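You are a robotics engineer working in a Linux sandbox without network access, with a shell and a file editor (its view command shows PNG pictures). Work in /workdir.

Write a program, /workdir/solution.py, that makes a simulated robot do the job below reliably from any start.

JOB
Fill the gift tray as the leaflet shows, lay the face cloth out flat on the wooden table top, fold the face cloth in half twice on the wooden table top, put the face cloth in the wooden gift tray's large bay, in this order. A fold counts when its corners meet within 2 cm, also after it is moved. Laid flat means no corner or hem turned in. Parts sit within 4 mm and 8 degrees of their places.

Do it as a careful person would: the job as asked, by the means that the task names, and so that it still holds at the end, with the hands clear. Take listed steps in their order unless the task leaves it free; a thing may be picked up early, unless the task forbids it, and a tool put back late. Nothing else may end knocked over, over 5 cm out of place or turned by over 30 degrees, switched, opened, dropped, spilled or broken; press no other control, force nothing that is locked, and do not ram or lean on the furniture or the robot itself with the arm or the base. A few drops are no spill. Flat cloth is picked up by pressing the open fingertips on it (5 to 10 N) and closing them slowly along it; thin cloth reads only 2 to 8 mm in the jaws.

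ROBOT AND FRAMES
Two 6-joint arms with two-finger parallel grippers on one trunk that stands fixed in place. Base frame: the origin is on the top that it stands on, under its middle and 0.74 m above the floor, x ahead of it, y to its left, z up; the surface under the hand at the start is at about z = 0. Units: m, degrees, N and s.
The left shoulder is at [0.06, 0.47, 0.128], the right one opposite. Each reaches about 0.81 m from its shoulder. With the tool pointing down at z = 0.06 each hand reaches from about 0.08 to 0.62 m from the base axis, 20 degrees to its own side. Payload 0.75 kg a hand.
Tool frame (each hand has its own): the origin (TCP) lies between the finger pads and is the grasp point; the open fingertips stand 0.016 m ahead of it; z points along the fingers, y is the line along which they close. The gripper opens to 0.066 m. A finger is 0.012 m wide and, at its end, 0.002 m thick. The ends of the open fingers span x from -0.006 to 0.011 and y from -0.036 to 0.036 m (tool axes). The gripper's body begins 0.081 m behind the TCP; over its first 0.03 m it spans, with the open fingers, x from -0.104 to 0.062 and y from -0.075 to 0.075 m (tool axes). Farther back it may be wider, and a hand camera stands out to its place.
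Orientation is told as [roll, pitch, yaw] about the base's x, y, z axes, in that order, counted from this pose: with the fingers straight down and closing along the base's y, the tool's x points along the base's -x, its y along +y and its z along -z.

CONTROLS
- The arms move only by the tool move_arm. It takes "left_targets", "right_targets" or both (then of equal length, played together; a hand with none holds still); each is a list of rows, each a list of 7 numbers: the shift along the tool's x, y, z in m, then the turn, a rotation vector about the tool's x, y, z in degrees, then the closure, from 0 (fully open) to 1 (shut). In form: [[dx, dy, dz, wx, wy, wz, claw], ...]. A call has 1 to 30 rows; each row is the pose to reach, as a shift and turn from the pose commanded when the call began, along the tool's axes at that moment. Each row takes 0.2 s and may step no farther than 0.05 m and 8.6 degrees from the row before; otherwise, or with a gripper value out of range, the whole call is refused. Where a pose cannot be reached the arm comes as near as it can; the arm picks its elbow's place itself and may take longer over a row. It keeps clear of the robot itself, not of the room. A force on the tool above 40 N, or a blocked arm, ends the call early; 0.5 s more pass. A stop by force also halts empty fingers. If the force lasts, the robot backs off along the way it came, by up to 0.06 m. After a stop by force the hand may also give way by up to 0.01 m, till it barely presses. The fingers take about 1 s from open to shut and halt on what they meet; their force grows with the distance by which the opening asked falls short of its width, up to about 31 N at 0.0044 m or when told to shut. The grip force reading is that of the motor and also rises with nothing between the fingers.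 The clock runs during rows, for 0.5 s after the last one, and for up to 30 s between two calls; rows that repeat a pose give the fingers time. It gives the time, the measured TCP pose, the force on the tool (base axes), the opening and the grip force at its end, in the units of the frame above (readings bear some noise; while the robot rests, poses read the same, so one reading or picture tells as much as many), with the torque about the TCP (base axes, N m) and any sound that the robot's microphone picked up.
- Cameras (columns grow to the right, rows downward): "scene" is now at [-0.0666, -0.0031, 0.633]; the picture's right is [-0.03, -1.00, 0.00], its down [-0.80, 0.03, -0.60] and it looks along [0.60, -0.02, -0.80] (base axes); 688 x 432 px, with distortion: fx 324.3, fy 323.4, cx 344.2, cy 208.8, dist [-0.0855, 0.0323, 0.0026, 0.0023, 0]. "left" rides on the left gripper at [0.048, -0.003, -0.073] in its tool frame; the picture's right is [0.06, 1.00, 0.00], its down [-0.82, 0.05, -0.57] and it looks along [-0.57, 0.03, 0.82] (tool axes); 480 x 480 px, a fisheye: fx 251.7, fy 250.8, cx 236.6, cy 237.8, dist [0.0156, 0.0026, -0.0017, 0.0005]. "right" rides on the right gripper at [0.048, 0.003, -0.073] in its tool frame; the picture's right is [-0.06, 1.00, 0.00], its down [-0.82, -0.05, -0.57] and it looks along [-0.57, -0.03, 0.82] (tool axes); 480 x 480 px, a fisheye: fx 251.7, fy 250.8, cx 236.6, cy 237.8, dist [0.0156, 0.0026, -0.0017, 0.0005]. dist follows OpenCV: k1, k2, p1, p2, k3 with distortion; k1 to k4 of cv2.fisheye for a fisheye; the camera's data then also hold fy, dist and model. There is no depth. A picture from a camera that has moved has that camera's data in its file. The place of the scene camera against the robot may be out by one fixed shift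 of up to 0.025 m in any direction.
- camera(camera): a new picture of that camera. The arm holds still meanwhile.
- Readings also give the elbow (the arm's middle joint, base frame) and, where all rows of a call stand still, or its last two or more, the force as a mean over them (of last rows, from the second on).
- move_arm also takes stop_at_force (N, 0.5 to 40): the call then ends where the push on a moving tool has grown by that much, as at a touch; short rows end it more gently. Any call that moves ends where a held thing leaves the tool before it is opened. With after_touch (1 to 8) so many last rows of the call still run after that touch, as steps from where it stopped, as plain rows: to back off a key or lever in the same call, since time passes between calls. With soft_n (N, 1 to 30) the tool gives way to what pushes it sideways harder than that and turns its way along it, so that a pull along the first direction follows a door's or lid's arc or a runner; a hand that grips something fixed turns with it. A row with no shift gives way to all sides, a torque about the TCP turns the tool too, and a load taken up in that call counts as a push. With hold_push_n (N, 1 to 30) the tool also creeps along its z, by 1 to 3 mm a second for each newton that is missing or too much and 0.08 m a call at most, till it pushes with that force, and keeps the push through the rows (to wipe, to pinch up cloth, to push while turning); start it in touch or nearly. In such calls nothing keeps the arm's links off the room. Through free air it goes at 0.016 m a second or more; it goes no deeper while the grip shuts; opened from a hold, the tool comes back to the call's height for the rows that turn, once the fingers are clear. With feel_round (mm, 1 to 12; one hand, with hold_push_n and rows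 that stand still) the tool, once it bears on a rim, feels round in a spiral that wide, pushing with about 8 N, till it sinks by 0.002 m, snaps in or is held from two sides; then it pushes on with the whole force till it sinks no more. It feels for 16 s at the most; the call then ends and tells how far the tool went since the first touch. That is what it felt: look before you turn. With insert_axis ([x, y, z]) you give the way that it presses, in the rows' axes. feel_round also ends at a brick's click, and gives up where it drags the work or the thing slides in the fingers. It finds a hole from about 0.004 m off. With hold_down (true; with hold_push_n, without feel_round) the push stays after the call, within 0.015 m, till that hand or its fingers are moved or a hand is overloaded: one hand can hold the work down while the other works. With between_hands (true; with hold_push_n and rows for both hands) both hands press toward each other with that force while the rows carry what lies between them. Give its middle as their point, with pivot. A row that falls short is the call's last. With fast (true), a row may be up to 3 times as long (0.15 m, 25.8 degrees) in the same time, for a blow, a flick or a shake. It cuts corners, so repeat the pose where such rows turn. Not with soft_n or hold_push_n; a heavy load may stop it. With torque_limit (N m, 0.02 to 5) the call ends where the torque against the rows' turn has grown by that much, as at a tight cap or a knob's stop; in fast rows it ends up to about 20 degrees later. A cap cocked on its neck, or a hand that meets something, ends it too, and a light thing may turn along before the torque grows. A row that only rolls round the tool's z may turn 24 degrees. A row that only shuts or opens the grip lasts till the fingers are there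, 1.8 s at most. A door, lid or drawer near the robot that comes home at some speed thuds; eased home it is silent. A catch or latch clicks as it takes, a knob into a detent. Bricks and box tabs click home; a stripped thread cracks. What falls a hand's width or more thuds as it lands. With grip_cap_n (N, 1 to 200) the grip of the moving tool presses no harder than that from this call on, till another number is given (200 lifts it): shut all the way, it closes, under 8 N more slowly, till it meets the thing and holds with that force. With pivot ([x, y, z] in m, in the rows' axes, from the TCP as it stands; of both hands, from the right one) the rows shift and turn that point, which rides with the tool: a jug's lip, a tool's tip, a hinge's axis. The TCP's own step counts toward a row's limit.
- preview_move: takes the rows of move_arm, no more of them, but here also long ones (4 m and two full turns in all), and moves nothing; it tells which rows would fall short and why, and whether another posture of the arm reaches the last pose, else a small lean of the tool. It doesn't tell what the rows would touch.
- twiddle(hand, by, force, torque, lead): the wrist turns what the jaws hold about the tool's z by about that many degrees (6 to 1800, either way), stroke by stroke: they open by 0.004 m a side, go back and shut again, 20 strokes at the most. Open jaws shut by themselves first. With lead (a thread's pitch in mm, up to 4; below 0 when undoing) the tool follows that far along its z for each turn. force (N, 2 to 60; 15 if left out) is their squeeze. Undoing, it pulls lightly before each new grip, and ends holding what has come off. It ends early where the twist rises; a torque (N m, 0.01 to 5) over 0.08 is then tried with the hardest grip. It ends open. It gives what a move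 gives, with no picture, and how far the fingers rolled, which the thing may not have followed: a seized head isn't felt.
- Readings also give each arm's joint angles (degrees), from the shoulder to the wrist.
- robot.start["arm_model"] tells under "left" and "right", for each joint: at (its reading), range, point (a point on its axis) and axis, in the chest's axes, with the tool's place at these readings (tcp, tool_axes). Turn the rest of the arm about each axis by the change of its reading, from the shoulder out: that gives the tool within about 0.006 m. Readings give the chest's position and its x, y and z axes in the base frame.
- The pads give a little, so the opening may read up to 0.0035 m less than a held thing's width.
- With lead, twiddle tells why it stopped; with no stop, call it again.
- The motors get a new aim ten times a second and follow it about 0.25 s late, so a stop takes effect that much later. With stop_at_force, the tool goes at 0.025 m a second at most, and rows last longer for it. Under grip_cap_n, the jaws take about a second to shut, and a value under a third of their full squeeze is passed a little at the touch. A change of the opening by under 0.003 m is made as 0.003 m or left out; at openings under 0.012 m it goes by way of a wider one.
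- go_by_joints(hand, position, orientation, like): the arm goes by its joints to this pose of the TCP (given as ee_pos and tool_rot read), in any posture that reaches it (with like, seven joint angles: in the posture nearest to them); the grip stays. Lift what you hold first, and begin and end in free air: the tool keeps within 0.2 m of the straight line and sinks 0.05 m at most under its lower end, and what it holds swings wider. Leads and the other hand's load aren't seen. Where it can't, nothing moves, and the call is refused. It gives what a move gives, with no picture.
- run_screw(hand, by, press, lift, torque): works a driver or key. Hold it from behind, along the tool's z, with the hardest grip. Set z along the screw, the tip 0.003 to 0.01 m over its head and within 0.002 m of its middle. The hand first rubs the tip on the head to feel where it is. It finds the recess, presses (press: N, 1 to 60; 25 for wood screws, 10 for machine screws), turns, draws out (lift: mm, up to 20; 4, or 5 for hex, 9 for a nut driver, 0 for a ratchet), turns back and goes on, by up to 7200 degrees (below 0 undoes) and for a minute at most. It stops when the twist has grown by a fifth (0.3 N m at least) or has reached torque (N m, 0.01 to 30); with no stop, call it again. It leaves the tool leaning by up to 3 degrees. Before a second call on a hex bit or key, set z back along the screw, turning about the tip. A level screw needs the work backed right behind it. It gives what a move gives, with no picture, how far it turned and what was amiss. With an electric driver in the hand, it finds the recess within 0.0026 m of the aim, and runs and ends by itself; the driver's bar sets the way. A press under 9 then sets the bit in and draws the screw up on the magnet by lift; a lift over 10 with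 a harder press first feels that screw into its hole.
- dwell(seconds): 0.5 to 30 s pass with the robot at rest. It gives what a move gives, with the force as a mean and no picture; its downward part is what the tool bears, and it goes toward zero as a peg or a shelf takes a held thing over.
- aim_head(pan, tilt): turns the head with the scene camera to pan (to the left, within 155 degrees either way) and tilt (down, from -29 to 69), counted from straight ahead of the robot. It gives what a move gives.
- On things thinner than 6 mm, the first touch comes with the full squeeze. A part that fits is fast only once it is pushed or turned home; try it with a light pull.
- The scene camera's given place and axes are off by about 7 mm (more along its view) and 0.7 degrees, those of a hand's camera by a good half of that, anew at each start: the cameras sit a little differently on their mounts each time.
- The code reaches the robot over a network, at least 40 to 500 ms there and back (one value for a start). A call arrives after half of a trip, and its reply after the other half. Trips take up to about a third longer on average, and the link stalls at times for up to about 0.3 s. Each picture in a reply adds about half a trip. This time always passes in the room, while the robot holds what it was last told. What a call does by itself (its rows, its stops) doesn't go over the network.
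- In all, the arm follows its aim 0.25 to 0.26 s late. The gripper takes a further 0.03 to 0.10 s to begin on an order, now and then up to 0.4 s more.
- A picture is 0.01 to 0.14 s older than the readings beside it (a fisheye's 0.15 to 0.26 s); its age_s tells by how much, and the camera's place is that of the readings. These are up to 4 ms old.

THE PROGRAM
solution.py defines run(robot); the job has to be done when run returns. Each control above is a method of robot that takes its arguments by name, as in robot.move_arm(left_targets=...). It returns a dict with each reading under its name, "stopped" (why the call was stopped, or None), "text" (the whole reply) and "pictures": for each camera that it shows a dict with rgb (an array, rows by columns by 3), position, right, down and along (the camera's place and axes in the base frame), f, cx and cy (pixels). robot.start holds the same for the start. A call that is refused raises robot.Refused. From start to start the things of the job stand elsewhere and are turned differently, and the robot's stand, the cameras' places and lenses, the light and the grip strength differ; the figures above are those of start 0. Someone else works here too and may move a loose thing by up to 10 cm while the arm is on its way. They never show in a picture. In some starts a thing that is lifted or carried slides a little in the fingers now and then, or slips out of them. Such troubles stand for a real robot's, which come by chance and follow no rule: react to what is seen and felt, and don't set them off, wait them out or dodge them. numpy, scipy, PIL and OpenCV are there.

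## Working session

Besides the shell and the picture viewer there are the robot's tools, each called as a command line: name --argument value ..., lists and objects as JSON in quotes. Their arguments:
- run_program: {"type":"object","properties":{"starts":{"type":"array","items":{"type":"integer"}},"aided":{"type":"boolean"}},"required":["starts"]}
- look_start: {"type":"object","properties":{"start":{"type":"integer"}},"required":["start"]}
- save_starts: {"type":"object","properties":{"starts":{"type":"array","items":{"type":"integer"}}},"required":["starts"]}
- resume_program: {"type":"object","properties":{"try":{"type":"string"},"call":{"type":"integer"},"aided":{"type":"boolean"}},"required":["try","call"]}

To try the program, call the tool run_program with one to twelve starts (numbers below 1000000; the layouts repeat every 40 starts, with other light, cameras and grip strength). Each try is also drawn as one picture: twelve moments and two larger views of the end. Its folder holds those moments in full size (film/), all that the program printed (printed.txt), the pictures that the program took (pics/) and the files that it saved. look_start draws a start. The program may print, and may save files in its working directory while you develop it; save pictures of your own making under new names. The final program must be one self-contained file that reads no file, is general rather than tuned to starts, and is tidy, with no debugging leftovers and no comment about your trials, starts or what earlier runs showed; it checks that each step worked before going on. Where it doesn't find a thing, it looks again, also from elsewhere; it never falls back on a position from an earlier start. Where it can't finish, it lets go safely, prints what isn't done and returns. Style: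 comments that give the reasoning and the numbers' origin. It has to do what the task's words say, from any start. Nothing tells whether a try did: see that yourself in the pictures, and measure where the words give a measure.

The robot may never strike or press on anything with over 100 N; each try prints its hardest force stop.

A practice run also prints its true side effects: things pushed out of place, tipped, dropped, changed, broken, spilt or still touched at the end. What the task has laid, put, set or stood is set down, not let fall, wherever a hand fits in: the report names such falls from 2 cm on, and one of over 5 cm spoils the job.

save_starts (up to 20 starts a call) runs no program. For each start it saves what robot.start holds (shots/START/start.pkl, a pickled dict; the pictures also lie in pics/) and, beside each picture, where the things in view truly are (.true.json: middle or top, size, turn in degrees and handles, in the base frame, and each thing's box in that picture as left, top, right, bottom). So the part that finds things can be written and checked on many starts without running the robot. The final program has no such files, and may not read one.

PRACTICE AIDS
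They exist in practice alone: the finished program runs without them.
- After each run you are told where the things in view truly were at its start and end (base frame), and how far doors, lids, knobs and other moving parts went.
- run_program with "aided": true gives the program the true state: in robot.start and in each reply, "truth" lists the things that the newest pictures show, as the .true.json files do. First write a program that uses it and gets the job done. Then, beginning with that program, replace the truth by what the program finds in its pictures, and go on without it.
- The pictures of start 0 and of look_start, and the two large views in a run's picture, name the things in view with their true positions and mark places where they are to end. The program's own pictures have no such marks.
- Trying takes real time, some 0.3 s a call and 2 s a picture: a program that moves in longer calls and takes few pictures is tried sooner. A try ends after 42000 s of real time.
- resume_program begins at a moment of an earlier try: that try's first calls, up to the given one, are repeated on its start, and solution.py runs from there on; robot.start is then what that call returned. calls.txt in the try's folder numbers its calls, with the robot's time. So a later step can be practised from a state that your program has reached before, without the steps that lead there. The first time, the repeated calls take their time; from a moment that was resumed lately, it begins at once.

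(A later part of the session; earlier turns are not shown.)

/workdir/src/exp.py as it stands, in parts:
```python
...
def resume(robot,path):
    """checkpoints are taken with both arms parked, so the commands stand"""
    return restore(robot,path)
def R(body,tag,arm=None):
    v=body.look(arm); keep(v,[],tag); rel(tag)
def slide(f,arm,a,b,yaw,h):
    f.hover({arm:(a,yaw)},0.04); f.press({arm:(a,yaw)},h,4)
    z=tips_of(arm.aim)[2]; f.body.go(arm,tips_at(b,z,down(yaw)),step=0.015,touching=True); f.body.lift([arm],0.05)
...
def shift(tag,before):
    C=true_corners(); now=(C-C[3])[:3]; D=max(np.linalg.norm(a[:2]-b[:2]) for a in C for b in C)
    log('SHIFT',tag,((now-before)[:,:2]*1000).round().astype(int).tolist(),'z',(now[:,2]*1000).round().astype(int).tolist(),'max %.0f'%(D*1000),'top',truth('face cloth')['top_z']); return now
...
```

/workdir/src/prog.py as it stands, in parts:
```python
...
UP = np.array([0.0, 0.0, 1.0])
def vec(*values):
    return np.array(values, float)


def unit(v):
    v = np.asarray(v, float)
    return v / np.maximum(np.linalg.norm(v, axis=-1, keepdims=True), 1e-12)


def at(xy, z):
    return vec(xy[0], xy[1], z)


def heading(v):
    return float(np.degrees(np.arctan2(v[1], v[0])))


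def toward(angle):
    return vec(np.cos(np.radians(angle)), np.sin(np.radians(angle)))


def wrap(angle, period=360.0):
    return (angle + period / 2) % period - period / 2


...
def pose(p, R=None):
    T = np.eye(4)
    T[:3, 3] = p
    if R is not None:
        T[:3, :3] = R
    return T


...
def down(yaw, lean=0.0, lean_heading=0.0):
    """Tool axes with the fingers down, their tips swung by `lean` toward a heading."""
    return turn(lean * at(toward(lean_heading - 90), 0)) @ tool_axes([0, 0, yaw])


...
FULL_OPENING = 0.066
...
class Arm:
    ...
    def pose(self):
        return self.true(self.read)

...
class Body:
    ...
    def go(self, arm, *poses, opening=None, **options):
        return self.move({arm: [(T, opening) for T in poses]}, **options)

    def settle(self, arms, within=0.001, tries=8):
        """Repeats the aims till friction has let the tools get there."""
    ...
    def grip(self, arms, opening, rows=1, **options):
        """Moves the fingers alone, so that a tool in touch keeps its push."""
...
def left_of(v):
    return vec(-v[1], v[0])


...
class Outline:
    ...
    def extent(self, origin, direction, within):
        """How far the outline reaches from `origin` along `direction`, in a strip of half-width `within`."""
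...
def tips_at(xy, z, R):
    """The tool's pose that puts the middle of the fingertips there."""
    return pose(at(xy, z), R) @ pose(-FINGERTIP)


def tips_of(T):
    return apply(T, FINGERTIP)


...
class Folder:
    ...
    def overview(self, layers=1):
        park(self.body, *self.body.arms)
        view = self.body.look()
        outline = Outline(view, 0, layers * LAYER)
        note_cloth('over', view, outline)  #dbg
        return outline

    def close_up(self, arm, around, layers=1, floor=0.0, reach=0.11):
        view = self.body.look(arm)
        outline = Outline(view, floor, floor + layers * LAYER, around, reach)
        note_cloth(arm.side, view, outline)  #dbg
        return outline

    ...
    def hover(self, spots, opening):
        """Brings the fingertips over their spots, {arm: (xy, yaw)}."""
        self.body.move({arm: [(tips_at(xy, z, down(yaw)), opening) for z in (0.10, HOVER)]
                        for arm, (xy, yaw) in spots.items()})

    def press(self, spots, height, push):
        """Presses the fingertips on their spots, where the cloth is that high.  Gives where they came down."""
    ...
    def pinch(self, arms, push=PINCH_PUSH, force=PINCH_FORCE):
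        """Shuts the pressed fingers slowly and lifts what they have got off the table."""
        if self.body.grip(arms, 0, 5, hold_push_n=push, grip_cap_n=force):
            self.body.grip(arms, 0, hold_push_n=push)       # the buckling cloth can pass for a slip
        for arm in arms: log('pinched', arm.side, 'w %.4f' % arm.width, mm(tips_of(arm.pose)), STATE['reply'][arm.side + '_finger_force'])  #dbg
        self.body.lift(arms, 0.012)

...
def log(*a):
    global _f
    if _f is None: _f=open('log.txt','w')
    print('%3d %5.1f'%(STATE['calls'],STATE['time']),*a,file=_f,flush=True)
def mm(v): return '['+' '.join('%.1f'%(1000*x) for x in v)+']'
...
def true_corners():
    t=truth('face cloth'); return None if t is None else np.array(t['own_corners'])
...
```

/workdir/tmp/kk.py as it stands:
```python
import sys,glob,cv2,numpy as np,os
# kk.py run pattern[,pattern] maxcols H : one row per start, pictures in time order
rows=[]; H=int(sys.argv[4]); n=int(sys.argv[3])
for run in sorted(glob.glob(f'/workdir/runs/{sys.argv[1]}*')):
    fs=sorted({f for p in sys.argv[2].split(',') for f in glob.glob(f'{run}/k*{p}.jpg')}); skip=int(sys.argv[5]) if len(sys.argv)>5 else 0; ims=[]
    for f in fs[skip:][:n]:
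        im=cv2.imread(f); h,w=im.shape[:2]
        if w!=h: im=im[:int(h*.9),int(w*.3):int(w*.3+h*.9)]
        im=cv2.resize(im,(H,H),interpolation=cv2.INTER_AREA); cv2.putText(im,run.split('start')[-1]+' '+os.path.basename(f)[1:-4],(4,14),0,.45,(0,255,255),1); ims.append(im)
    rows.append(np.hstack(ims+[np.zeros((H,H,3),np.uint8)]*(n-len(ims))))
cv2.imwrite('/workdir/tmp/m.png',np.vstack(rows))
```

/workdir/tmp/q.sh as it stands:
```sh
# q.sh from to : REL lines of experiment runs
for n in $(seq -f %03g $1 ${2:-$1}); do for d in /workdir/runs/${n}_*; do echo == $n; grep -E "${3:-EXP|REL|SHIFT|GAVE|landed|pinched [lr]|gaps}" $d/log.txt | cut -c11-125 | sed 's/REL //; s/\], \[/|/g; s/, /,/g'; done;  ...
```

resume_program --try "038_start12" --call 155 --aided true

```text
start 12: the program ran to its end; ended at 304 s after 35 calls; force stops 0; side effects: none; picture: runs/053_start12/film.png
truly, at the start (base frame, m): wooden gift tray middle [0.316, 0.44, 0.018], turned -90.0 degrees; slatted soap dish middle [0.486, 0.535, 0.024], turned -90.0 degrees; blossom bath soap middle [0.487, 0.47, 0.021], turned 89.0 degrees; hand balm tin middle [0.466, 0.306, 0.023], turned -118.0 degrees; face cloth middle [0.471, -0.358, 0.007], its own corners [[0.455, -0.408, 0.008], [0.614, -0.511, 0.024], [0.387, -0.327, 0.008], [0.363, -0.189, 0.003]], 62% lying open; wooden table top top [0.346, 0.12, 0.0], turned -90.0 degrees; wooden gift tray's large bay top [0.316, 0.487, 0.006], turned -90.0 degrees; gift board middle [0.486, 0.45, 0.004], turned -90.0 degrees; bath gift leaflet middle [0.647, 0.534, 0.133], turned -89.0 degrees
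truly, at the end (base frame, m): wooden gift tray middle [0.316, 0.44, 0.018], turned -90.0 degrees; slatted soap dish middle [0.486, 0.535, 0.024], turned -90.0 degrees; blossom bath soap middle [0.487, 0.47, 0.021], turned 89.0 degrees; hand balm tin middle [0.466, 0.306, 0.023], turned -118.0 degrees; face cloth middle [0.262, -0.001, 0.013], its own corners [[0.2, 0.072, 0.029], [0.19, 0.081, 0.019], [0.199, 0.076, 0.013], [0.212, 0.052, 0.002]], 28% lying open; wooden table top top [0.346, 0.12, 0.0], turned -90.0 degrees; wooden gift tray's large bay top [0.316, 0.487, 0.006], turned -90.0 degrees; microwave door middle [0.346, -0.804, 0.311], turned to 0.0 degrees (shut 0.0, open 100.0)
truly, parts that move: microwave door turns from 0 (shut) to 100 (open) degrees: 0 at the start, 0 to 0 on the way, 0 at the end
```

resume_program --try "038_start12" --call 155 --aided true

```text
start 12: the program ran to its end; ended at 270 s after 17 calls; force stops 0; side effects: face cloth is still touched; picture: runs/054_start12/film.png
truly, at the start (base frame, m): wooden gift tray middle [0.316, 0.44, 0.018], turned -90.0 degrees; slatted soap dish middle [0.486, 0.535, 0.024], turned -90.0 degrees; blossom bath soap middle [0.487, 0.47, 0.021], turned 89.0 degrees; hand balm tin middle [0.466, 0.306, 0.023], turned -118.0 degrees; face cloth middle [0.471, -0.358, 0.007], its own corners [[0.455, -0.408, 0.008], [0.614, -0.511, 0.024], [0.387, -0.327, 0.008], [0.363, -0.189, 0.003]], 62% lying open; wooden table top top [0.346, 0.12, 0.0], turned -90.0 degrees; wooden gift tray's large bay top [0.316, 0.487, 0.006], turned -90.0 degrees; gift board middle [0.486, 0.45, 0.004], turned -90.0 degrees; bath gift leaflet middle [0.647, 0.534, 0.133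], turned -89.0 degrees
truly, at the end (base frame, m): wooden gift tray middle [0.316, 0.44, 0.018], turned -90.0 degrees; slatted soap dish middle [0.486, 0.535, 0.024], turned -90.0 degrees; blossom bath soap middle [0.487, 0.47, 0.021], turned 89.0 degrees; hand balm tin middle [0.466, 0.306, 0.023], turned -118.0 degrees; face cloth middle [0.253, 0.0, 0.014], its own corners [[0.18, 0.063, 0.024], [0.18, 0.077, 0.016], [0.184, 0.075, 0.009], [0.185, 0.067, 0.003]], 23% lying open; wooden table top top [0.346, 0.12, 0.0], turned -90.0 degrees; wooden gift tray's large bay top [0.316, 0.487, 0.006], turned -90.0 degrees; gift board middle [0.486, 0.45, 0.004], turned -90.0 degrees; bath gift leaflet middle [0.647, 0.534, 0.133], turned -89.0 degrees
truly, parts that move: microwave door turns from 0 (shut) to 100 (open) degrees: 0 at the start, 0 to 0 on the way, 0 at the end
```

```bash
cd /workdir; sh tmp/q.sh 51 54 'EXP|SHIFT|GAVE|landed|pinched [lr]|REL hang'; python3 tmp/kk.py '05[1234]' down,held,hang,free 4 300
```

```text
== 051
EXP rolled(robot,'038_start3/cp_step2.pkl',roll=14)
landed [2.1 -2.7 0.7] [4.1,-5.2,13.7]
pinched left w 0.0173 [289.3 -12.8 8.6] 11.8
hang [[-27,13,28|-16,19,26|-8,18,14]] [210.0 55.0 101.0] max 30 top 0.263 0.12
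SHIFT carry [[-9,10|-10,9|-11,10]] z [28,19,15] max 25 top 0.04
landed [1.1 0.1 0.9] [5.8,-7.2,12.7]
pinched left w 0.0178 [312.2 -12.0 8.5] 10.2
hang [[-43,24,28|-28,29,26|-16,27,14]] [250.0 47.0 106.0] max 49 top 0.271 0.12
SHIFT carry [[-7,4|-2,4|-4,5]] z [30,17,14] max 31 top 0.041
== 052
EXP closed2(robot,'038_start3/cp_step2.pkl')
landed right [-0.4 -0.4 2.0] [-0.6,-2.1,6.7]
pinched right w 0.0094 [307.3 -61.9 2.0] 15.7
hang [[-15,37,51|-4,38,36|1,20,21]] [208.0 4.0 81.0] max 40 top 0.28 0.13
SHIFT carry [[0,5|1,4|1,9]] z [26,18,14] max 22 top 0.038
landed right [-0.1 1.1 1.9] [-1.0,-1.4,7.1]
pinched right w 0.0101 [305.3 -66.3 2.2] 10.4
hang [[-17,32,54|-6,36,40|0,23,23]] [202.0 -10.0 80.0] max 36 top 0.28 0.13
SHIFT carry [[5,0|2,5|-6,4]] z [25,18,19] max 26 top 0.037
== 053
EXP rolled(robot,'038_start12/cp_step2.pkl',roll=28)
landed [0.2 -0.7 1.2] [9.1,-9.4,11.9]
pinched left w 0.0126 [290.9 -4.9 7.5] 12.6
hang [[-27,27,29|-13,28,12|-4,19,9]] [232.0 42.0 80.0] max 38 top 0.241 0.12
SHIFT carry [[-11,18|-17,15|-12,14]] z [27,17,11] max 36 top 0.038
GAVE UP the left hand cannot reach [ 0.31 -0.01  0.07]
== 054
EXP closed2(robot,'038_start12/cp_step2.pkl')
landed right [0.3 1.4 5.8] [0.2,-1.8,5.9]
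pinched right w 0.0126 [299.0 -56.0 5.6] 12.0
GAVE UP the right hand cannot reach [0.25 0.   0.26]
```

View /workdir/tmp/m.png

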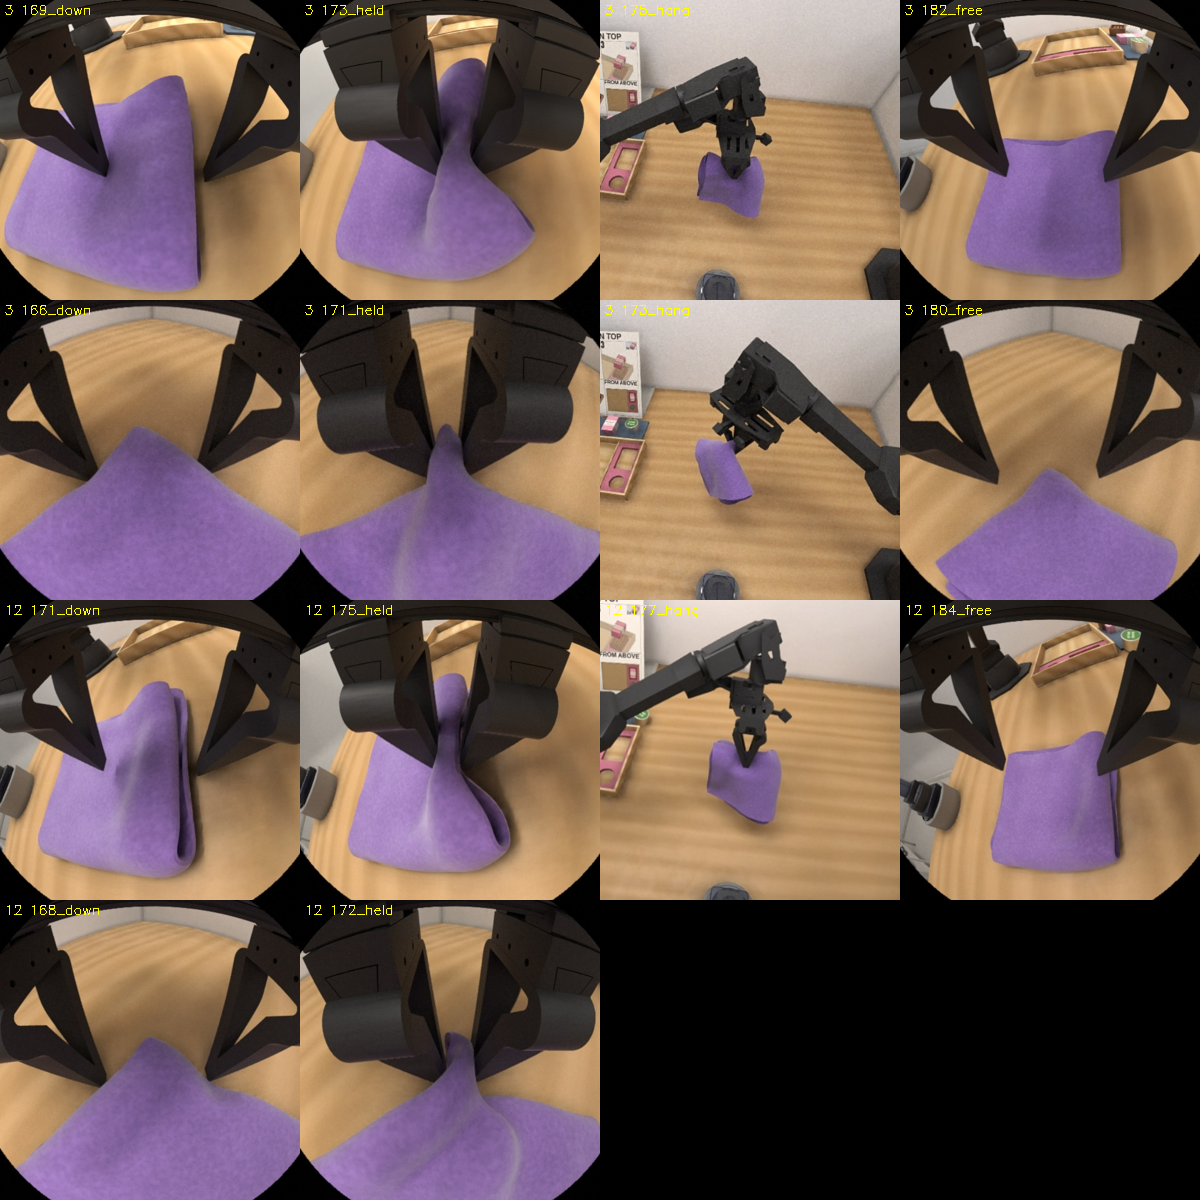

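```bash
cd /workdir && sh tmp/q.sh 52 52 'REL' && cat >> src/exp.py <<'E'
def closed3(robot,cp,depth=0.018,cap=14,drags=(0.03,0.03,0.03),tilt=0,high=0.24,bow=0.0):
    body,f,c=resume(robot,cp); arm=f.left; m=c.mean(0); slide(f,arm,m,vec(0.23,0.12),-45,0.022); R(body,'start'); C=true_corners(); now=(C-C[3])[:3]
    for drag in drags:
        o=f.overview(4); box=cv2.boxPoints(cv2.minAreaRect(o.points.astype(np.float32))).astype(float); m=box.mean(0); p=max(box,key=lambda p:p@(1,-1))
        out=unit(p-m); yaw=heading(out); R0=down(yaw); f.hover({arm:(p-depth*out,yaw)},FULL_OPENING); o=f.close_up(arm,p,4); u,v=(toward(yaw+a) for a in (45,-45)); q=p-0.045*out
        p=q+o.extent(q,u,0.012)*u+o.extent(q,v,0.012)*v; start=p-depth*out
        f.press({arm:(start,yaw)},0.002,4); f.pinch([arm],4,cap); R1=down(yaw,tilt,yaw+180); end=vec(0.29,0.06)
        body.go(arm,tips_at(start-0.01*out,0.06,R0),tips_at(start-0.06*out,0.14,R1),tips_at(start-0.11*out,high,R1),step=0.03); R(body,'hang')
        body.go(arm,*[tips_at(end-a*out,z,r) for a,z,r in ((0.135+drag,0.19,R1),(0.125+drag,0.16,R1),(0.07+drag*0.7+bow,0.125,R1),(0.022+drag*0.4+bow,0.065,R0),(0.003+drag*0.2,0.025,R0),(0,0.004,R0))],step=0.018,touching=True); R(body,'laid')
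        log('span %.0f'%(1000*np.linalg.norm(true_corners()[3,:2]-end)),'was %.0f'%(1000*np.linalg.norm(C[3,:2]-start)))
        body.grip([arm],0.066,4); body.go(arm,pose(UP*0.06)@arm.aim,step=0.012); R(body,'free',arm); now=shift('drag %g'%drag,now); C=true_corners()
E
cat > tmp/queue.txt <<'E'
closed3(robot,'038_start3/cp_step2.pkl',drags=(0.04,0.04,0.04))
closed3(robot,'038_start12/cp_step2.pkl',drags=(0.04,0.04,0.04))
closed3(robot,'038_start3/cp_step2.pkl',drags=(0,0,0))
closed3(robot,'038_start12/cp_step2.pkl',drags=(0,0,0))
E
```

```text
== 052
start [[1,6,21|5,14,13|1,13,7]] [174.0 57.0 3.0] max 15 top 0.039 0.27
down [[1,6,21|5,14,13|1,13,8]] [174.0 57.0 3.0] max 15 top 0.039 0.27
held [[-1,3,24|7,13,16|2,13,9]] [176.0 57.0 3.0] max 15 top 0.051 0.24
hang [[-15,37,51|-4,38,36|1,20,21]] [208.0 4.0 81.0] max 40 top 0.28 0.13
laid [[2,10,27|8,18,19|3,22,15]] [170.0 31.0 3.0] max 22 top 0.051 0.23
free [[1,11,26|6,18,18|2,22,14]] [170.0 31.0 3.0] max 22 top 0.038 0.26
down [[1,11,26|6,18,18|2,22,14]] [170.0 31.0 3.0] max 22 top 0.037 0.26
held [[1,8,25|8,17,18|2,20,14]] [170.0 31.0 3.0] max 20 top 0.052 0.24
hang [[-17,32,54|-6,36,40|0,23,23]] [202.0 -10.0 80.0] max 36 top 0.28 0.13
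laid [[6,10,25|7,22,19|-5,25,19]] [170.0 16.0 3.0] max 25 top 0.054 0.24
free [[6,11,25|8,23,18|-4,26,19]] [169.0 16.0 3.0] max 26 top 0.037 0.28
```

resume_program --try "038_start3" --call 153 --aided true

```text
start 3: the program ran to its end; ended at 339 s after 72 calls; force stops 0; side effects: none; picture: runs/055_start3/film.png
truly, at the start (base frame, m): wooden gift tray middle [0.316, 0.44, 0.018], turned -90.0 degrees; slatted soap dish middle [0.485, 0.568, 0.024], turned -19.0 degrees; blossom bath soap middle [0.486, 0.445, 0.021], turned -90.0 degrees; hand balm tin middle [0.486, 0.36, 0.025], turned -90.0 degrees; face cloth middle [0.404, -0.328, 0.007], its own corners [[0.391, -0.378, 0.008], [0.556, -0.472, 0.024], [0.319, -0.301, 0.008], [0.287, -0.164, 0.003]], 62% lying open; wooden table top top [0.346, 0.12, 0.0], turned -90.0 degrees; wooden gift tray's large bay top [0.316, 0.487, 0.006], turned -90.0 degrees; gift board middle [0.486, 0.45, 0.004], turned -90.0 degrees
truly, at the end (base frame, m): wooden gift tray middle [0.316, 0.44, 0.018], turned -90.0 degrees; face cloth middle [0.229, 0.1, 0.017], its own corners [[0.171, 0.163, 0.025], [0.177, 0.166, 0.015], [0.143, 0.158, 0.015], [0.142, 0.171, 0.003]], 26% lying open; wooden table top top [0.346, 0.12, 0.0], turned -90.0 degrees; wooden gift tray's large bay top [0.316, 0.487, 0.006], turned -90.0 degrees; microwave door middle [0.346, -0.804, 0.311], turned to 0.0 degrees (shut 0.0, open 100.0); microwave turntable middle [0.511, -0.812, 0.219], turned to 0.0 degrees (shut 0.0, open 90.0); top left sink unit drawer middle [0.375, -0.891, 0.047], slid to 0.0 (shut 0.0, open 0.475)
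truly, parts that move: microwave door turns from 0 (shut) to 100 (open) degrees: 0 at the start, 0 to 0 on the way, 0 at the end; microwave turntable turns from 0 (shut) to 90 (open) degrees: 0 at the start, 0 to 0 on the way, 0 at the end; top left sink unit drawer slides from 0 (shut) to 475 (open) mm: 0 at the start, 0 to 0 on the way, 0 at the end
```

resume_program --try "038_start12" --call 155 --aided true

```text
start 12: the program ran to its end; ended at 390 s after 78 calls; force stops 0; side effects: none; picture: runs/056_start12/film.png
truly, at the start (base frame, m): wooden gift tray middle [0.316, 0.44, 0.018], turned -90.0 degrees; slatted soap dish middle [0.486, 0.535, 0.024], turned -90.0 degrees; blossom bath soap middle [0.487, 0.47, 0.021], turned 89.0 degrees; hand balm tin middle [0.466, 0.306, 0.023], turned -118.0 degrees; face cloth middle [0.471, -0.358, 0.007], its own corners [[0.455, -0.408, 0.008], [0.614, -0.511, 0.024], [0.387, -0.327, 0.008], [0.363, -0.189, 0.003]], 62% lying open; wooden table top top [0.346, 0.12, 0.0], turned -90.0 degrees; wooden gift tray's large bay top [0.316, 0.487, 0.006], turned -90.0 degrees; gift board middle [0.486, 0.45, 0.004], turned -90.0 degrees; bath gift leaflet middle [0.647, 0.534, 0.133], turned -89.0 degrees
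truly, at the end (base frame, m): wooden gift tray middle [0.316, 0.44, 0.018], turned -90.0 degrees; hand balm tin middle [0.466, 0.306, 0.023], turned -118.0 degrees; face cloth middle [0.258, 0.114, 0.02], its own corners [[0.215, 0.188, 0.023], [0.216, 0.206, 0.012], [0.191, 0.209, 0.005], [0.206, 0.177, 0.003]], 25% lying open; wooden table top top [0.346, 0.12, 0.0], turned -90.0 degrees; wooden gift tray's large bay top [0.316, 0.487, 0.006], turned -90.0 degrees; microwave door middle [0.346, -0.804, 0.311], turned to 0.0 degrees (shut 0.0, open 100.0); gift board middle [0.486, 0.45, 0.004], turned -90.0 degrees
truly, parts that move: microwave door turns from 0 (shut) to 100 (open) degrees: 0 at the start, 0 to 0 on the way, 0 at the end
```

resume_program --try "038_start3" --call 153 --aided true

```text
start 3: the program ran to its end; ended at 347 s after 82 calls; force stops 0; side effects: none; picture: runs/057_start3/film.png
truly, at the start (base frame, m): wooden gift tray middle [0.316, 0.44, 0.018], turned -90.0 degrees; slatted soap dish middle [0.485, 0.568, 0.024], turned -19.0 degrees; blossom bath soap middle [0.486, 0.445, 0.021], turned -90.0 degrees; hand balm tin middle [0.486, 0.36, 0.025], turned -90.0 degrees; face cloth middle [0.404, -0.328, 0.007], its own corners [[0.391, -0.378, 0.008], [0.556, -0.472, 0.024], [0.319, -0.301, 0.008], [0.287, -0.164, 0.003]], 62% lying open; wooden table top top [0.346, 0.12, 0.0], turned -90.0 degrees; wooden gift tray's large bay top [0.316, 0.487, 0.006], turned -90.0 degrees; gift board middle [0.486, 0.45, 0.004], turned -90.0 degrees
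truly, at the end (base frame, m): wooden gift tray middle [0.316, 0.44, 0.018], turned -90.0 degrees; face cloth middle [0.25, 0.096, 0.019], its own corners [[0.194, 0.162, 0.015], [0.183, 0.164, 0.008], [0.158, 0.15, 0.007], [0.161, 0.1, 0.003]], 27% lying open; wooden table top top [0.346, 0.12, 0.0], turned -90.0 degrees; wooden gift tray's large bay top [0.316, 0.487, 0.006], turned -90.0 degrees; microwave door middle [0.346, -0.804, 0.311], turned to 0.0 degrees (shut 0.0, open 100.0); microwave turntable middle [0.511, -0.812, 0.219], turned to 0.0 degrees (shut 0.0, open 90.0); top left sink unit drawer middle [0.375, -0.891, 0.047], slid to 0.0 (shut 0.0, open 0.475); gift board middle [0.486, 0.45, 0.004], turned -90.0 degrees
truly, parts that move: microwave door turns from 0 (shut) to 100 (open) degrees: 0 at the start, 0 to 0 on the way, 0 at the end; microwave turntable turns from 0 (shut) to 90 (open) degrees: 0 at the start, 0 to 0 on the way, 0 at the end; top left sink unit drawer slides from 0 (shut) to 475 (open) mm: 0 at the start, 0 to 0 on the way, 0 at the end
```

resume_program --try "038_start12" --call 155 --aided true

```text
start 12: the program ran to its end; ended at 400 s after 79 calls; force stops 0; side effects: face cloth is still touched; picture: runs/058_start12/film.png
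truly, at the start (base frame, m): wooden gift tray middle [0.316, 0.44, 0.018], turned -90.0 degrees; slatted soap dish middle [0.486, 0.535, 0.024], turned -90.0 degrees; blossom bath soap middle [0.487, 0.47, 0.021], turned 89.0 degrees; hand balm tin middle [0.466, 0.306, 0.023], turned -118.0 degrees; face cloth middle [0.471, -0.358, 0.007], its own corners [[0.455, -0.408, 0.008], [0.614, -0.511, 0.024], [0.387, -0.327, 0.008], [0.363, -0.189, 0.003]], 62% lying open; wooden table top top [0.346, 0.12, 0.0], turned -90.0 degrees; wooden gift tray's large bay top [0.316, 0.487, 0.006], turned -90.0 degrees; gift board middle [0.486, 0.45, 0.004], turned -90.0 degrees; bath gift leaflet middle [0.647, 0.534, 0.133], turned -89.0 degrees
truly, at the end (base frame, m): wooden gift tray middle [0.316, 0.44, 0.018], turned -90.0 degrees; hand balm tin middle [0.466, 0.306, 0.023], turned -118.0 degrees; face cloth middle [0.274, 0.105, 0.022], its own corners [[0.231, 0.176, 0.02], [0.241, 0.189, 0.014], [0.231, 0.193, 0.007], [0.265, 0.181, 0.006]], 21% lying open; wooden gift tray's large bay top [0.316, 0.487, 0.006], turned -90.0 degrees; microwave door middle [0.346, -0.804, 0.311], turned to 0.0 degrees (shut 0.0, open 100.0); gift board middle [0.486, 0.45, 0.004], turned -90.0 degrees
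truly, parts that move: microwave door turns from 0 (shut) to 100 (open) degrees: 0 at the start, 0 to 0 on the way, 0 at the end
```

```bash
cd /workdir; sh tmp/q.sh 55 58 'EXP|SHIFT|GAVE|pinched [lr]|span|REL start'
```

```text
== 055
EXP closed3(robot,'038_start3/cp_step2.pkl',drags=(0.04,0.04,0.04))
start [[1,5,21|5,13,13|1,12,8]] [154.0 181.0 3.0] max 14 top 0.038 0.27
pinched left w 0.0060 [294.9 60.2 0.6] 15.6
span 166 was 183
SHIFT drag 0.04 [[14,28|20,31|6,32]] z [15,5,4] max 51 top 0.043
pinched left w 0.0132 [277.0 49.5 4.5] 10.7
span 181 was 165
SHIFT drag 0.04 [[-4,-53|-5,-57|-18,-62]] z [20,12,12] max 31 top 0.044
pinched left w 0.0094 [296.0 51.7 0.6] 16.7
span 185 was 192
SHIFT drag 0.04 [[18,12|15,8|12,5]] z [22,12,12] max 35 top 0.048
== 056
EXP closed3(robot,'038_start12/cp_step2.pkl',drags=(0.04,0.04,0.04))
start [[0,2,21|-5,14,12|0,10,6]] [164.0 188.0 3.0] max 15 top 0.04 0.28
pinched left w 0.0086 [289.5 62.9 0.3] 12.2
span 147 was 175
SHIFT drag 0.04 [[-26,14|-18,15|-26,18]] z [14,7,0] max 38 top 0.048
pinched left w 0.0085 [286.6 62.7 0.5] 14.5
span 141 was 139
SHIFT drag 0.04 [[26,8|28,8|22,10]] z [18,7,0] max 38 top 0.054
pinched left w 0.0075 [288.3 54.5 0.5] 16.1
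span 144 was 140
SHIFT drag 0.04 [[9,-13|5,-8|-11,-6]] z [20,9,2] max 35 top 0.06
== 057
EXP closed3(robot,'038_start3/cp_step2.pkl',drags=(0,0,0))
start [[2,6,21|5,13,13|2,13,8]] [153.0 180.0 3.0] max 14 top 0.038 0.27
pinched left w 0.0060 [293.6 57.1 0.9] 16.6
span 136 was 183
SHIFT drag 0 [[9,22|3,23|-10,15]] z [19,5,5] max 37 top 0.038
pinched left w 0.0067 [317.1 43.0 0.8] 12.7
span 130 was 166
SHIFT drag 0 [[23,30|19,29|9,23]] z [15,5,4] max 70 top 0.072
pinched left w 0.0144 [302.0 38.6 6.9] 12.1
span 128 was 147
SHIFT drag 0 [[-1,4|-5,-1|-4,-1]] z [12,5,4] max 70 top 0.049
== 058
EXP closed3(robot,'038_start12/cp_step2.pkl',drags=(0,0,0))
start [[0,1,21|-5,14,12|0,9,6]] [164.0 189.0 3.0] max 15 top 0.04 0.28
pinched left w 0.0080 [288.1 58.2 0.6] 15.4
span 141 was 176
SHIFT drag 0 [[-4,12|2,10|-8,-16]] z [16,-2,4] max 31 top 0.05
pinched left w 0.0138 [286.9 48.5 4.4] 12.2
span 141 was 149
SHIFT drag 0 [[-16,-25|-10,-24|-10,5]] z [19,12,3] max 23 top 0.056
pinched left w 0.0136 [280.5 47.3 4.8] 10.9
span 121 was 147
SHIFT drag 0 [[-14,7|-11,8|-16,14]] z [14,8,1] max 36 top 0.071
```

```bash
cd /workdir && cat >> src/exp.py <<'E'
def rolled2(robot,cp,way=0,roll=14,gap=0.006,opening=0.066,cap=14,push=7,times=2,where=0.5,high=0.2,zend=0.004,drag=0.04):
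    body,f,c=resume(robot,cp); arm=f.left; home=vec(0.25,0.14); slide(f,arm,c.mean(0),home,-45,0.022); R(body,'start'); C=true_corners(); now=(C-C[3])[:3]; end=None
    for k in range(times):
        o=f.overview(4); box=cv2.boxPoints(cv2.minAreaRect(o.points.astype(np.float32))).astype(float); m=box.mean(0)
        a,b=sorted(box,key=lambda p:-p@toward(way))[:2]; out=unit((a+b)/2-m); side=left_of(out); mid=m+(where-0.5)*0.15*side
        edge=mid+o.extent(mid,out,0.015)*out; yaw=wrap(heading(out)+90,180) if way==90 else -90; Rr=down(yaw,roll,heading(-out)); inset=gap-opening/2*np.cos(np.radians(roll)); zz=opening/2*np.sin(np.radians(roll))
        f.hover({arm:(edge+inset*out,yaw)},opening); start=mid+f.close_up(arm,edge,4).extent(mid,out,0.04)*out+inset*out; end=start if end is None else end
        body.go(arm,tips_at(start,0.06,Rr),tips_at(start,zz+0.016,Rr)); body.settle([arm],0.002,3); body.go(arm,tips_at(start,zz-0.001,Rr),step=0.006,touching=True)
        body.grip([arm],None,5,hold_push_n=push); log('landed',mm(tips_of(arm.pose)-at(start,zz)),STATE['reply'][arm.side+'_force'])
        f.pinch([arm],push,cap); R(body,'held',arm)
        body.go(arm,*[tips_at(start-d*out,z,Rr) for d,z in ((0.01,0.05),(0.06,0.11),(0.11,high))],step=0.025); R(body,'hang')
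        body.go(arm,*[tips_at(end-d*out,z,Rr) for d,z in ((0.11+drag,0.15),(0.10+drag,0.115),(0.05+drag*0.7,0.085),(0.015+drag*0.4,0.045),(drag*0.2,0.02),(0,zend+zz))],step=0.016,touching=True); R(body,'laid',arm)
        body.grip([arm],opening,5); body.go(arm,pose(UP*0.06)@arm.aim,step=0.012); R(body,'free',arm); now=shift('carry',now)
E
cat > tmp/queue.txt <<'E'
rolled2(robot,'038_start3/cp_step2.pkl',way=90,where=0.7)
rolled2(robot,'038_start3/cp_step2.pkl',way=180,where=0.3)
rolled2(robot,'038_start3/cp_step2.pkl',way=0,where=0.65)
E
```

```text
(no output)
```

resume_program --try "038_start3" --call 153 --aided true

```text
start 3: the program ran to its end; ended at 311 s after 63 calls; force stops 0; side effects: none; picture: runs/059_start3/film.png
truly, at the start (base frame, m): wooden gift tray middle [0.316, 0.44, 0.018], turned -90.0 degrees; slatted soap dish middle [0.485, 0.568, 0.024], turned -19.0 degrees; blossom bath soap middle [0.486, 0.445, 0.021], turned -90.0 degrees; hand balm tin middle [0.486, 0.36, 0.025], turned -90.0 degrees; face cloth middle [0.404, -0.328, 0.007], its own corners [[0.391, -0.378, 0.008], [0.556, -0.472, 0.024], [0.319, -0.301, 0.008], [0.287, -0.164, 0.003]], 62% lying open; wooden table top top [0.346, 0.12, 0.0], turned -90.0 degrees; wooden gift tray's large bay top [0.316, 0.487, 0.006], turned -90.0 degrees; gift board middle [0.486, 0.45, 0.004], turned -90.0 degrees
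truly, at the end (base frame, m): wooden gift tray middle [0.316, 0.44, 0.018], turned -90.0 degrees; slatted soap dish middle [0.485, 0.568, 0.024], turned -19.0 degrees; blossom bath soap middle [0.486, 0.445, 0.021], turned -90.0 degrees; hand balm tin middle [0.486, 0.36, 0.025], turned -90.0 degrees; face cloth middle [0.244, 0.147, 0.014], its own corners [[0.169, 0.211, 0.024], [0.18, 0.225, 0.009], [0.176, 0.224, 0.004], [0.17, 0.207, 0.003]], 27% lying open; wooden table top top [0.346, 0.12, 0.0], turned -90.0 degrees; wooden gift tray's large bay top [0.316, 0.487, 0.006], turned -90.0 degrees; microwave door middle [0.346, -0.804, 0.311], turned to 0.0 degrees (shut 0.0, open 100.0); microwave turntable middle [0.511, -0.812, 0.219], turned to 0.0 degrees (shut 0.0, open 90.0); gift board middle [0.486, 0.45, 0.004], turned -90.0 degrees; top left sink unit drawer middle [0.375, -0.891, 0.047], slid to 0.0 (shut 0.0, open 0.475)
truly, parts that move: microwave door turns from 0 (shut) to 100 (open) degrees: 0 at the start, 0 to 0 on the way, 0 at the end; microwave turntable turns from 0 (shut) to 90 (open) degrees: 0 at the start, 0 to 0 on the way, 0 at the end; top left sink unit drawer slides from 0 (shut) to 475 (open) mm: 0 at the start, 0 to 0 on the way, 0 at the end
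```

resume_program --try "038_start3" --call 153 --aided true

```text
start 3: the program ran to its end; ended at 317 s after 57 calls; force stops 0; side effects: none; picture: runs/060_start3/film.png
truly, at the start (base frame, m): wooden gift tray middle [0.316, 0.44, 0.018], turned -90.0 degrees; slatted soap dish middle [0.485, 0.568, 0.024], turned -19.0 degrees; blossom bath soap middle [0.486, 0.445, 0.021], turned -90.0 degrees; hand balm tin middle [0.486, 0.36, 0.025], turned -90.0 degrees; face cloth middle [0.404, -0.328, 0.007], its own corners [[0.391, -0.378, 0.008], [0.556, -0.472, 0.024], [0.319, -0.301, 0.008], [0.287, -0.164, 0.003]], 62% lying open; wooden table top top [0.346, 0.12, 0.0], turned -90.0 degrees; wooden gift tray's large bay top [0.316, 0.487, 0.006], turned -90.0 degrees; gift board middle [0.486, 0.45, 0.004], turned -90.0 degrees
truly, at the end (base frame, m): wooden gift tray middle [0.316, 0.44, 0.018], turned -90.0 degrees; slatted soap dish middle [0.485, 0.568, 0.024], turned -19.0 degrees; blossom bath soap middle [0.486, 0.445, 0.021], turned -90.0 degrees; hand balm tin middle [0.486, 0.36, 0.025], turned -90.0 degrees; face cloth middle [0.239, 0.141, 0.013], its own corners [[0.152, 0.191, 0.015], [0.161, 0.207, 0.011], [0.162, 0.207, 0.006], [0.169, 0.193, 0.003]], 27% lying open; wooden table top top [0.346, 0.12, 0.0], turned -90.0 degrees; microwave door middle [0.346, -0.804, 0.311], turned to 0.0 degrees (shut 0.0, open 100.0); microwave turntable middle [0.511, -0.812, 0.219], turned to 0.0 degrees (shut 0.0, open 90.0); gift board middle [0.486, 0.45, 0.004], turned -90.0 degrees; top left sink unit drawer middle [0.375, -0.891, 0.047], slid to 0.0 (shut 0.0, open 0.475)
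truly, parts that move: microwave door turns from 0 (shut) to 100 (open) degrees: 0 at the start, 0 to 0 on the way, 0 at the end; microwave turntable turns from 0 (shut) to 90 (open) degrees: 0 at the start, 0 to 0 on the way, 0 at the end; top left sink unit drawer slides from 0 (shut) to 475 (open) mm: 0 at the start, 0 to 0 on the way, 0 at the end
```

resume_program --try "038_start3" --call 153 --aided true

```text
start 3: the program ran to its end; ended at 312 s after 61 calls; force stops 0; side effects: none; picture: runs/061_start3/film.png
truly, at the start (base frame, m): wooden gift tray middle [0.316, 0.44, 0.018], turned -90.0 degrees; slatted soap dish middle [0.485, 0.568, 0.024], turned -19.0 degrees; blossom bath soap middle [0.486, 0.445, 0.021], turned -90.0 degrees; hand balm tin middle [0.486, 0.36, 0.025], turned -90.0 degrees; face cloth middle [0.404, -0.328, 0.007], its own corners [[0.391, -0.378, 0.008], [0.556, -0.472, 0.024], [0.319, -0.301, 0.008], [0.287, -0.164, 0.003]], 62% lying open; wooden table top top [0.346, 0.12, 0.0], turned -90.0 degrees; wooden gift tray's large bay top [0.316, 0.487, 0.006], turned -90.0 degrees; gift board middle [0.486, 0.45, 0.004], turned -90.0 degrees
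truly, at the end (base frame, m): wooden gift tray middle [0.316, 0.44, 0.018], turned -90.0 degrees; slatted soap dish middle [0.485, 0.568, 0.024], turned -19.0 degrees; blossom bath soap middle [0.486, 0.445, 0.021], turned -90.0 degrees; hand balm tin middle [0.486, 0.36, 0.025], turned -90.0 degrees; face cloth middle [0.258, 0.146, 0.013], its own corners [[0.203, 0.226, 0.027], [0.212, 0.236, 0.017], [0.21, 0.237, 0.011], [0.203, 0.228, 0.003]], 27% lying open; wooden table top top [0.346, 0.12, 0.0], turned -90.0 degrees; wooden gift tray's large bay top [0.316, 0.487, 0.006], turned -90.0 degrees; microwave door middle [0.346, -0.804, 0.311], turned to 0.0 degrees (shut 0.0, open 100.0); microwave turntable middle [0.511, -0.812, 0.219], turned to 0.0 degrees (shut 0.0, open 90.0); gift board middle [0.486, 0.45, 0.004], turned -90.0 degrees; top left sink unit drawer middle [0.375, -0.891, 0.047], slid to 0.0 (shut 0.0, open 0.475)
truly, parts that move: microwave door turns from 0 (shut) to 100 (open) degrees: 0 at the start, 0 to 0 on the way, 0 at the end; microwave turntable turns from 0 (shut) to 90 (open) degrees: 0 at the start, 0 to 0 on the way, 0 at the end; top left sink unit drawer slides from 0 (shut) to 475 (open) mm: 0 at the start, 0 to 0 on the way, 0 at the end
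```

```bash
cd /workdir; ls runs | tail -4; sh tmp/q.sh 59 61 'EXP|SHIFT|GAVE|pinched [lr]|REL (start|hang|laid)'; python3 tmp/kk.py '0[56][901]_start3' held,hang,free 6 260
```

```text
058_start12
059_start3
060_start3
061_start3
== 059
EXP rolled2(robot,'038_start3/cp_step2.pkl',way=90,where=0.7)
start [[1,6,21|5,14,13|2,13,8]] [172.0 202.0 3.0] max 15 top 0.038 0.28
pinched left w 0.0211 [224.0 177.9 7.3] 9.7
hang [[-9,-25,52|7,5,19|1,5,12]] [178.0 97.0 194.0] max 34 top 0.246 0.12
laid [[-9,-30,55|6,6,21|1,6,14]] [181.0 202.0 9.0] max 39 top 0.064 0.23
SHIFT carry [[-3,0|2,4|2,4]] z [20,7,1] max 19 top 0.038
pinched left w 0.0197 [219.1 181.5 7.5] 9.5
hang [[-3,-25,53|12,8,12|5,6,8]] [177.0 95.0 197.0] max 36 top 0.25 0.12
laid [[-3,-26,57|12,8,14|5,6,10]] [178.0 196.0 9.0] max 37 top 0.066 0.22
SHIFT carry [[1,-2|3,0|2,0]] z [21,6,1] max 21 top 0.04
== 060
EXP rolled2(robot,'038_start3/cp_step2.pkl',way=180,where=0.3)
start [[1,5,21|5,13,13|2,12,8]] [169.0 202.0 3.0] max 14 top 0.038 0.27
pinched left w 0.0218 [209.5 164.9 6.9] 9.4
hang [[19,12,56|7,22,44|-11,11,15]] [291.0 194.0 196.0] max 30 top 0.252 0.13
laid [[15,16,55|-1,22,40|-11,10,16]] [181.0 192.0 11.0] max 27 top 0.066 0.23
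SHIFT carry [[-16,-3|-10,2|-8,1]] z [18,9,4] max 16 top 0.039
pinched left w 0.0180 [196.1 170.2 7.2] 12.5
hang [[-8,0,25|-10,12,22|-10,10,13]] [283.0 212.0 189.0] max 16 top 0.228 0.13
laid [[-9,-1,24|-12,10,23|-11,8,12]] [189.0 191.0 10.0] max 16 top 0.049 0.23
SHIFT carry [[-2,-4|-3,-1|-1,1]] z [12,8,3] max 19 top 0.038
== 061
EXP rolled2(robot,'038_start3/cp_step2.pkl',way=0,where=0.65)
start [[2,6,21|5,14,13|2,13,8]] [173.0 201.0 3.0] max 15 top 0.038 0.27
pinched left w 0.0185 [291.1 152.1 7.9] 11.6
hang [[-41,17,30|-28,19,22|-8,13,11]] [201.0 206.0 92.0] max 44 top 0.255 0.12
laid [[0,1,23|6,9,13|5,10,7]] [208.0 218.0 3.0] max 11 top 0.072 0.23
SHIFT carry [[-3,-5|0,-5|2,-4]] z [22,13,7] max 10 top 0.04
pinched left w 0.0187 [315.1 151.0 7.8] 10.3
hang [[-44,14,33|-28,17,28|-11,14,17]] [226.0 232.0 93.0] max 46 top 0.257 0.14
laid [[1,-2,25|10,8,13|8,9,8]] [209.0 227.0 3.0] max 13 top 0.073 0.24
SHIFT carry [[1,-3|4,-1|3,0]] z [24,14,8] max 13 top 0.039
```

```bash
cd /workdir; sh tmp/q.sh 61 61 'REL|landed|pinched'; grep -E ' l [0-9]+ aim' runs/061_start3/log.txt | sed -n '8,16p' | cut -c1-120; python3 tmp/kk.py '061' held,hang,laid,free 4 380
```

```text
== 061
landed left [1.3 -3.3 15.2] [0.3,-1.6,6.7]
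start [[2,6,21|5,14,13|2,13,8]] [173.0 201.0 3.0] max 15 top 0.038 0.27
landed [2.0 -1.4 0.7] [-1.7,3.6,11.6]
pinched left w 0.0185 [291.1 152.1 7.9] 11.6
held [[1,6,21|6,13,12|2,13,7]] [200.0 206.0 3.0] max 14 top 0.074 0.24
hang [[-41,17,30|-28,19,22|-8,13,11]] [201.0 206.0 92.0] max 44 top 0.255 0.12
laid [[0,1,23|6,9,13|5,10,7]] [208.0 218.0 3.0] max 11 top 0.072 0.23
free [[-1,1,22|5,9,13|4,9,7]] [208.0 220.0 3.0] max 10 top 0.04 0.26
landed [1.4 -1.5 1.3] [-2.1,0.9,9.9]
pinched left w 0.0187 [315.1 151.0 7.8] 10.3
held [[1,1,23|6,9,13|4,9,7]] [226.0 218.0 3.0] max 11 top 0.075 0.23
hang [[-44,14,33|-28,17,28|-11,14,17]] [226.0 232.0 93.0] max 46 top 0.257 0.14
laid [[1,-2,25|10,8,13|8,9,8]] [209.0 227.0 3.0] max 13 top 0.073 0.24
free [[0,-2,24|9,8,14|7,9,8]] [203.0 228.0 3.0] max 13 top 0.039 0.27
162 233.5    l 10 aim [252.1 137.9 36.0] err [1.8 -5.6 -5.6](-1.6 -1.0 -0.2) w 0.0396 
165 238.5    l 15 aim [310.0 600.0 240.0] err [-0.2 -0.8 2.3](0.6 -1.0 -0.3) w 0.0396 
169 244.2    l 15 aim [296.3 153.7 86.0] err [5.3 3.3 4.4](0.1 -0.2 -0.1) w 0.0646 
172 247.0    l 4 aim [300.6 153.6 39.5] err [-0.5 -2.5 -1.9](0.1 -0.2 -0.1) w 0.0646 
173 247.9    l 1 aim [300.6 153.6 39.5] err [-2.4 0.4 -5.0](0.2 0.4 -0.2) w 0.0646 
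174 248.7    l 1 aim [300.6 153.6 39.5] err [-1.6 2.0 -4.7](0.3 0.6 0.1) w 0.0646 
175 249.6    l 1 aim [300.6 153.6 39.5] err [0.3 1.6 -0.1](0.3 -0.1 0.3) w 0.0646 
176 250.8    l 3 aim [300.6 153.6 22.5] err [1.6 -1.1 4.3](-0.5 -0.7 -0.0) w 0.0646 
182 262.0    l 11 aim [190.6 155.1 215.5] err [-2.5 0.5 0.6](-0.2 0.1 -0.4) w 0.0127 
```

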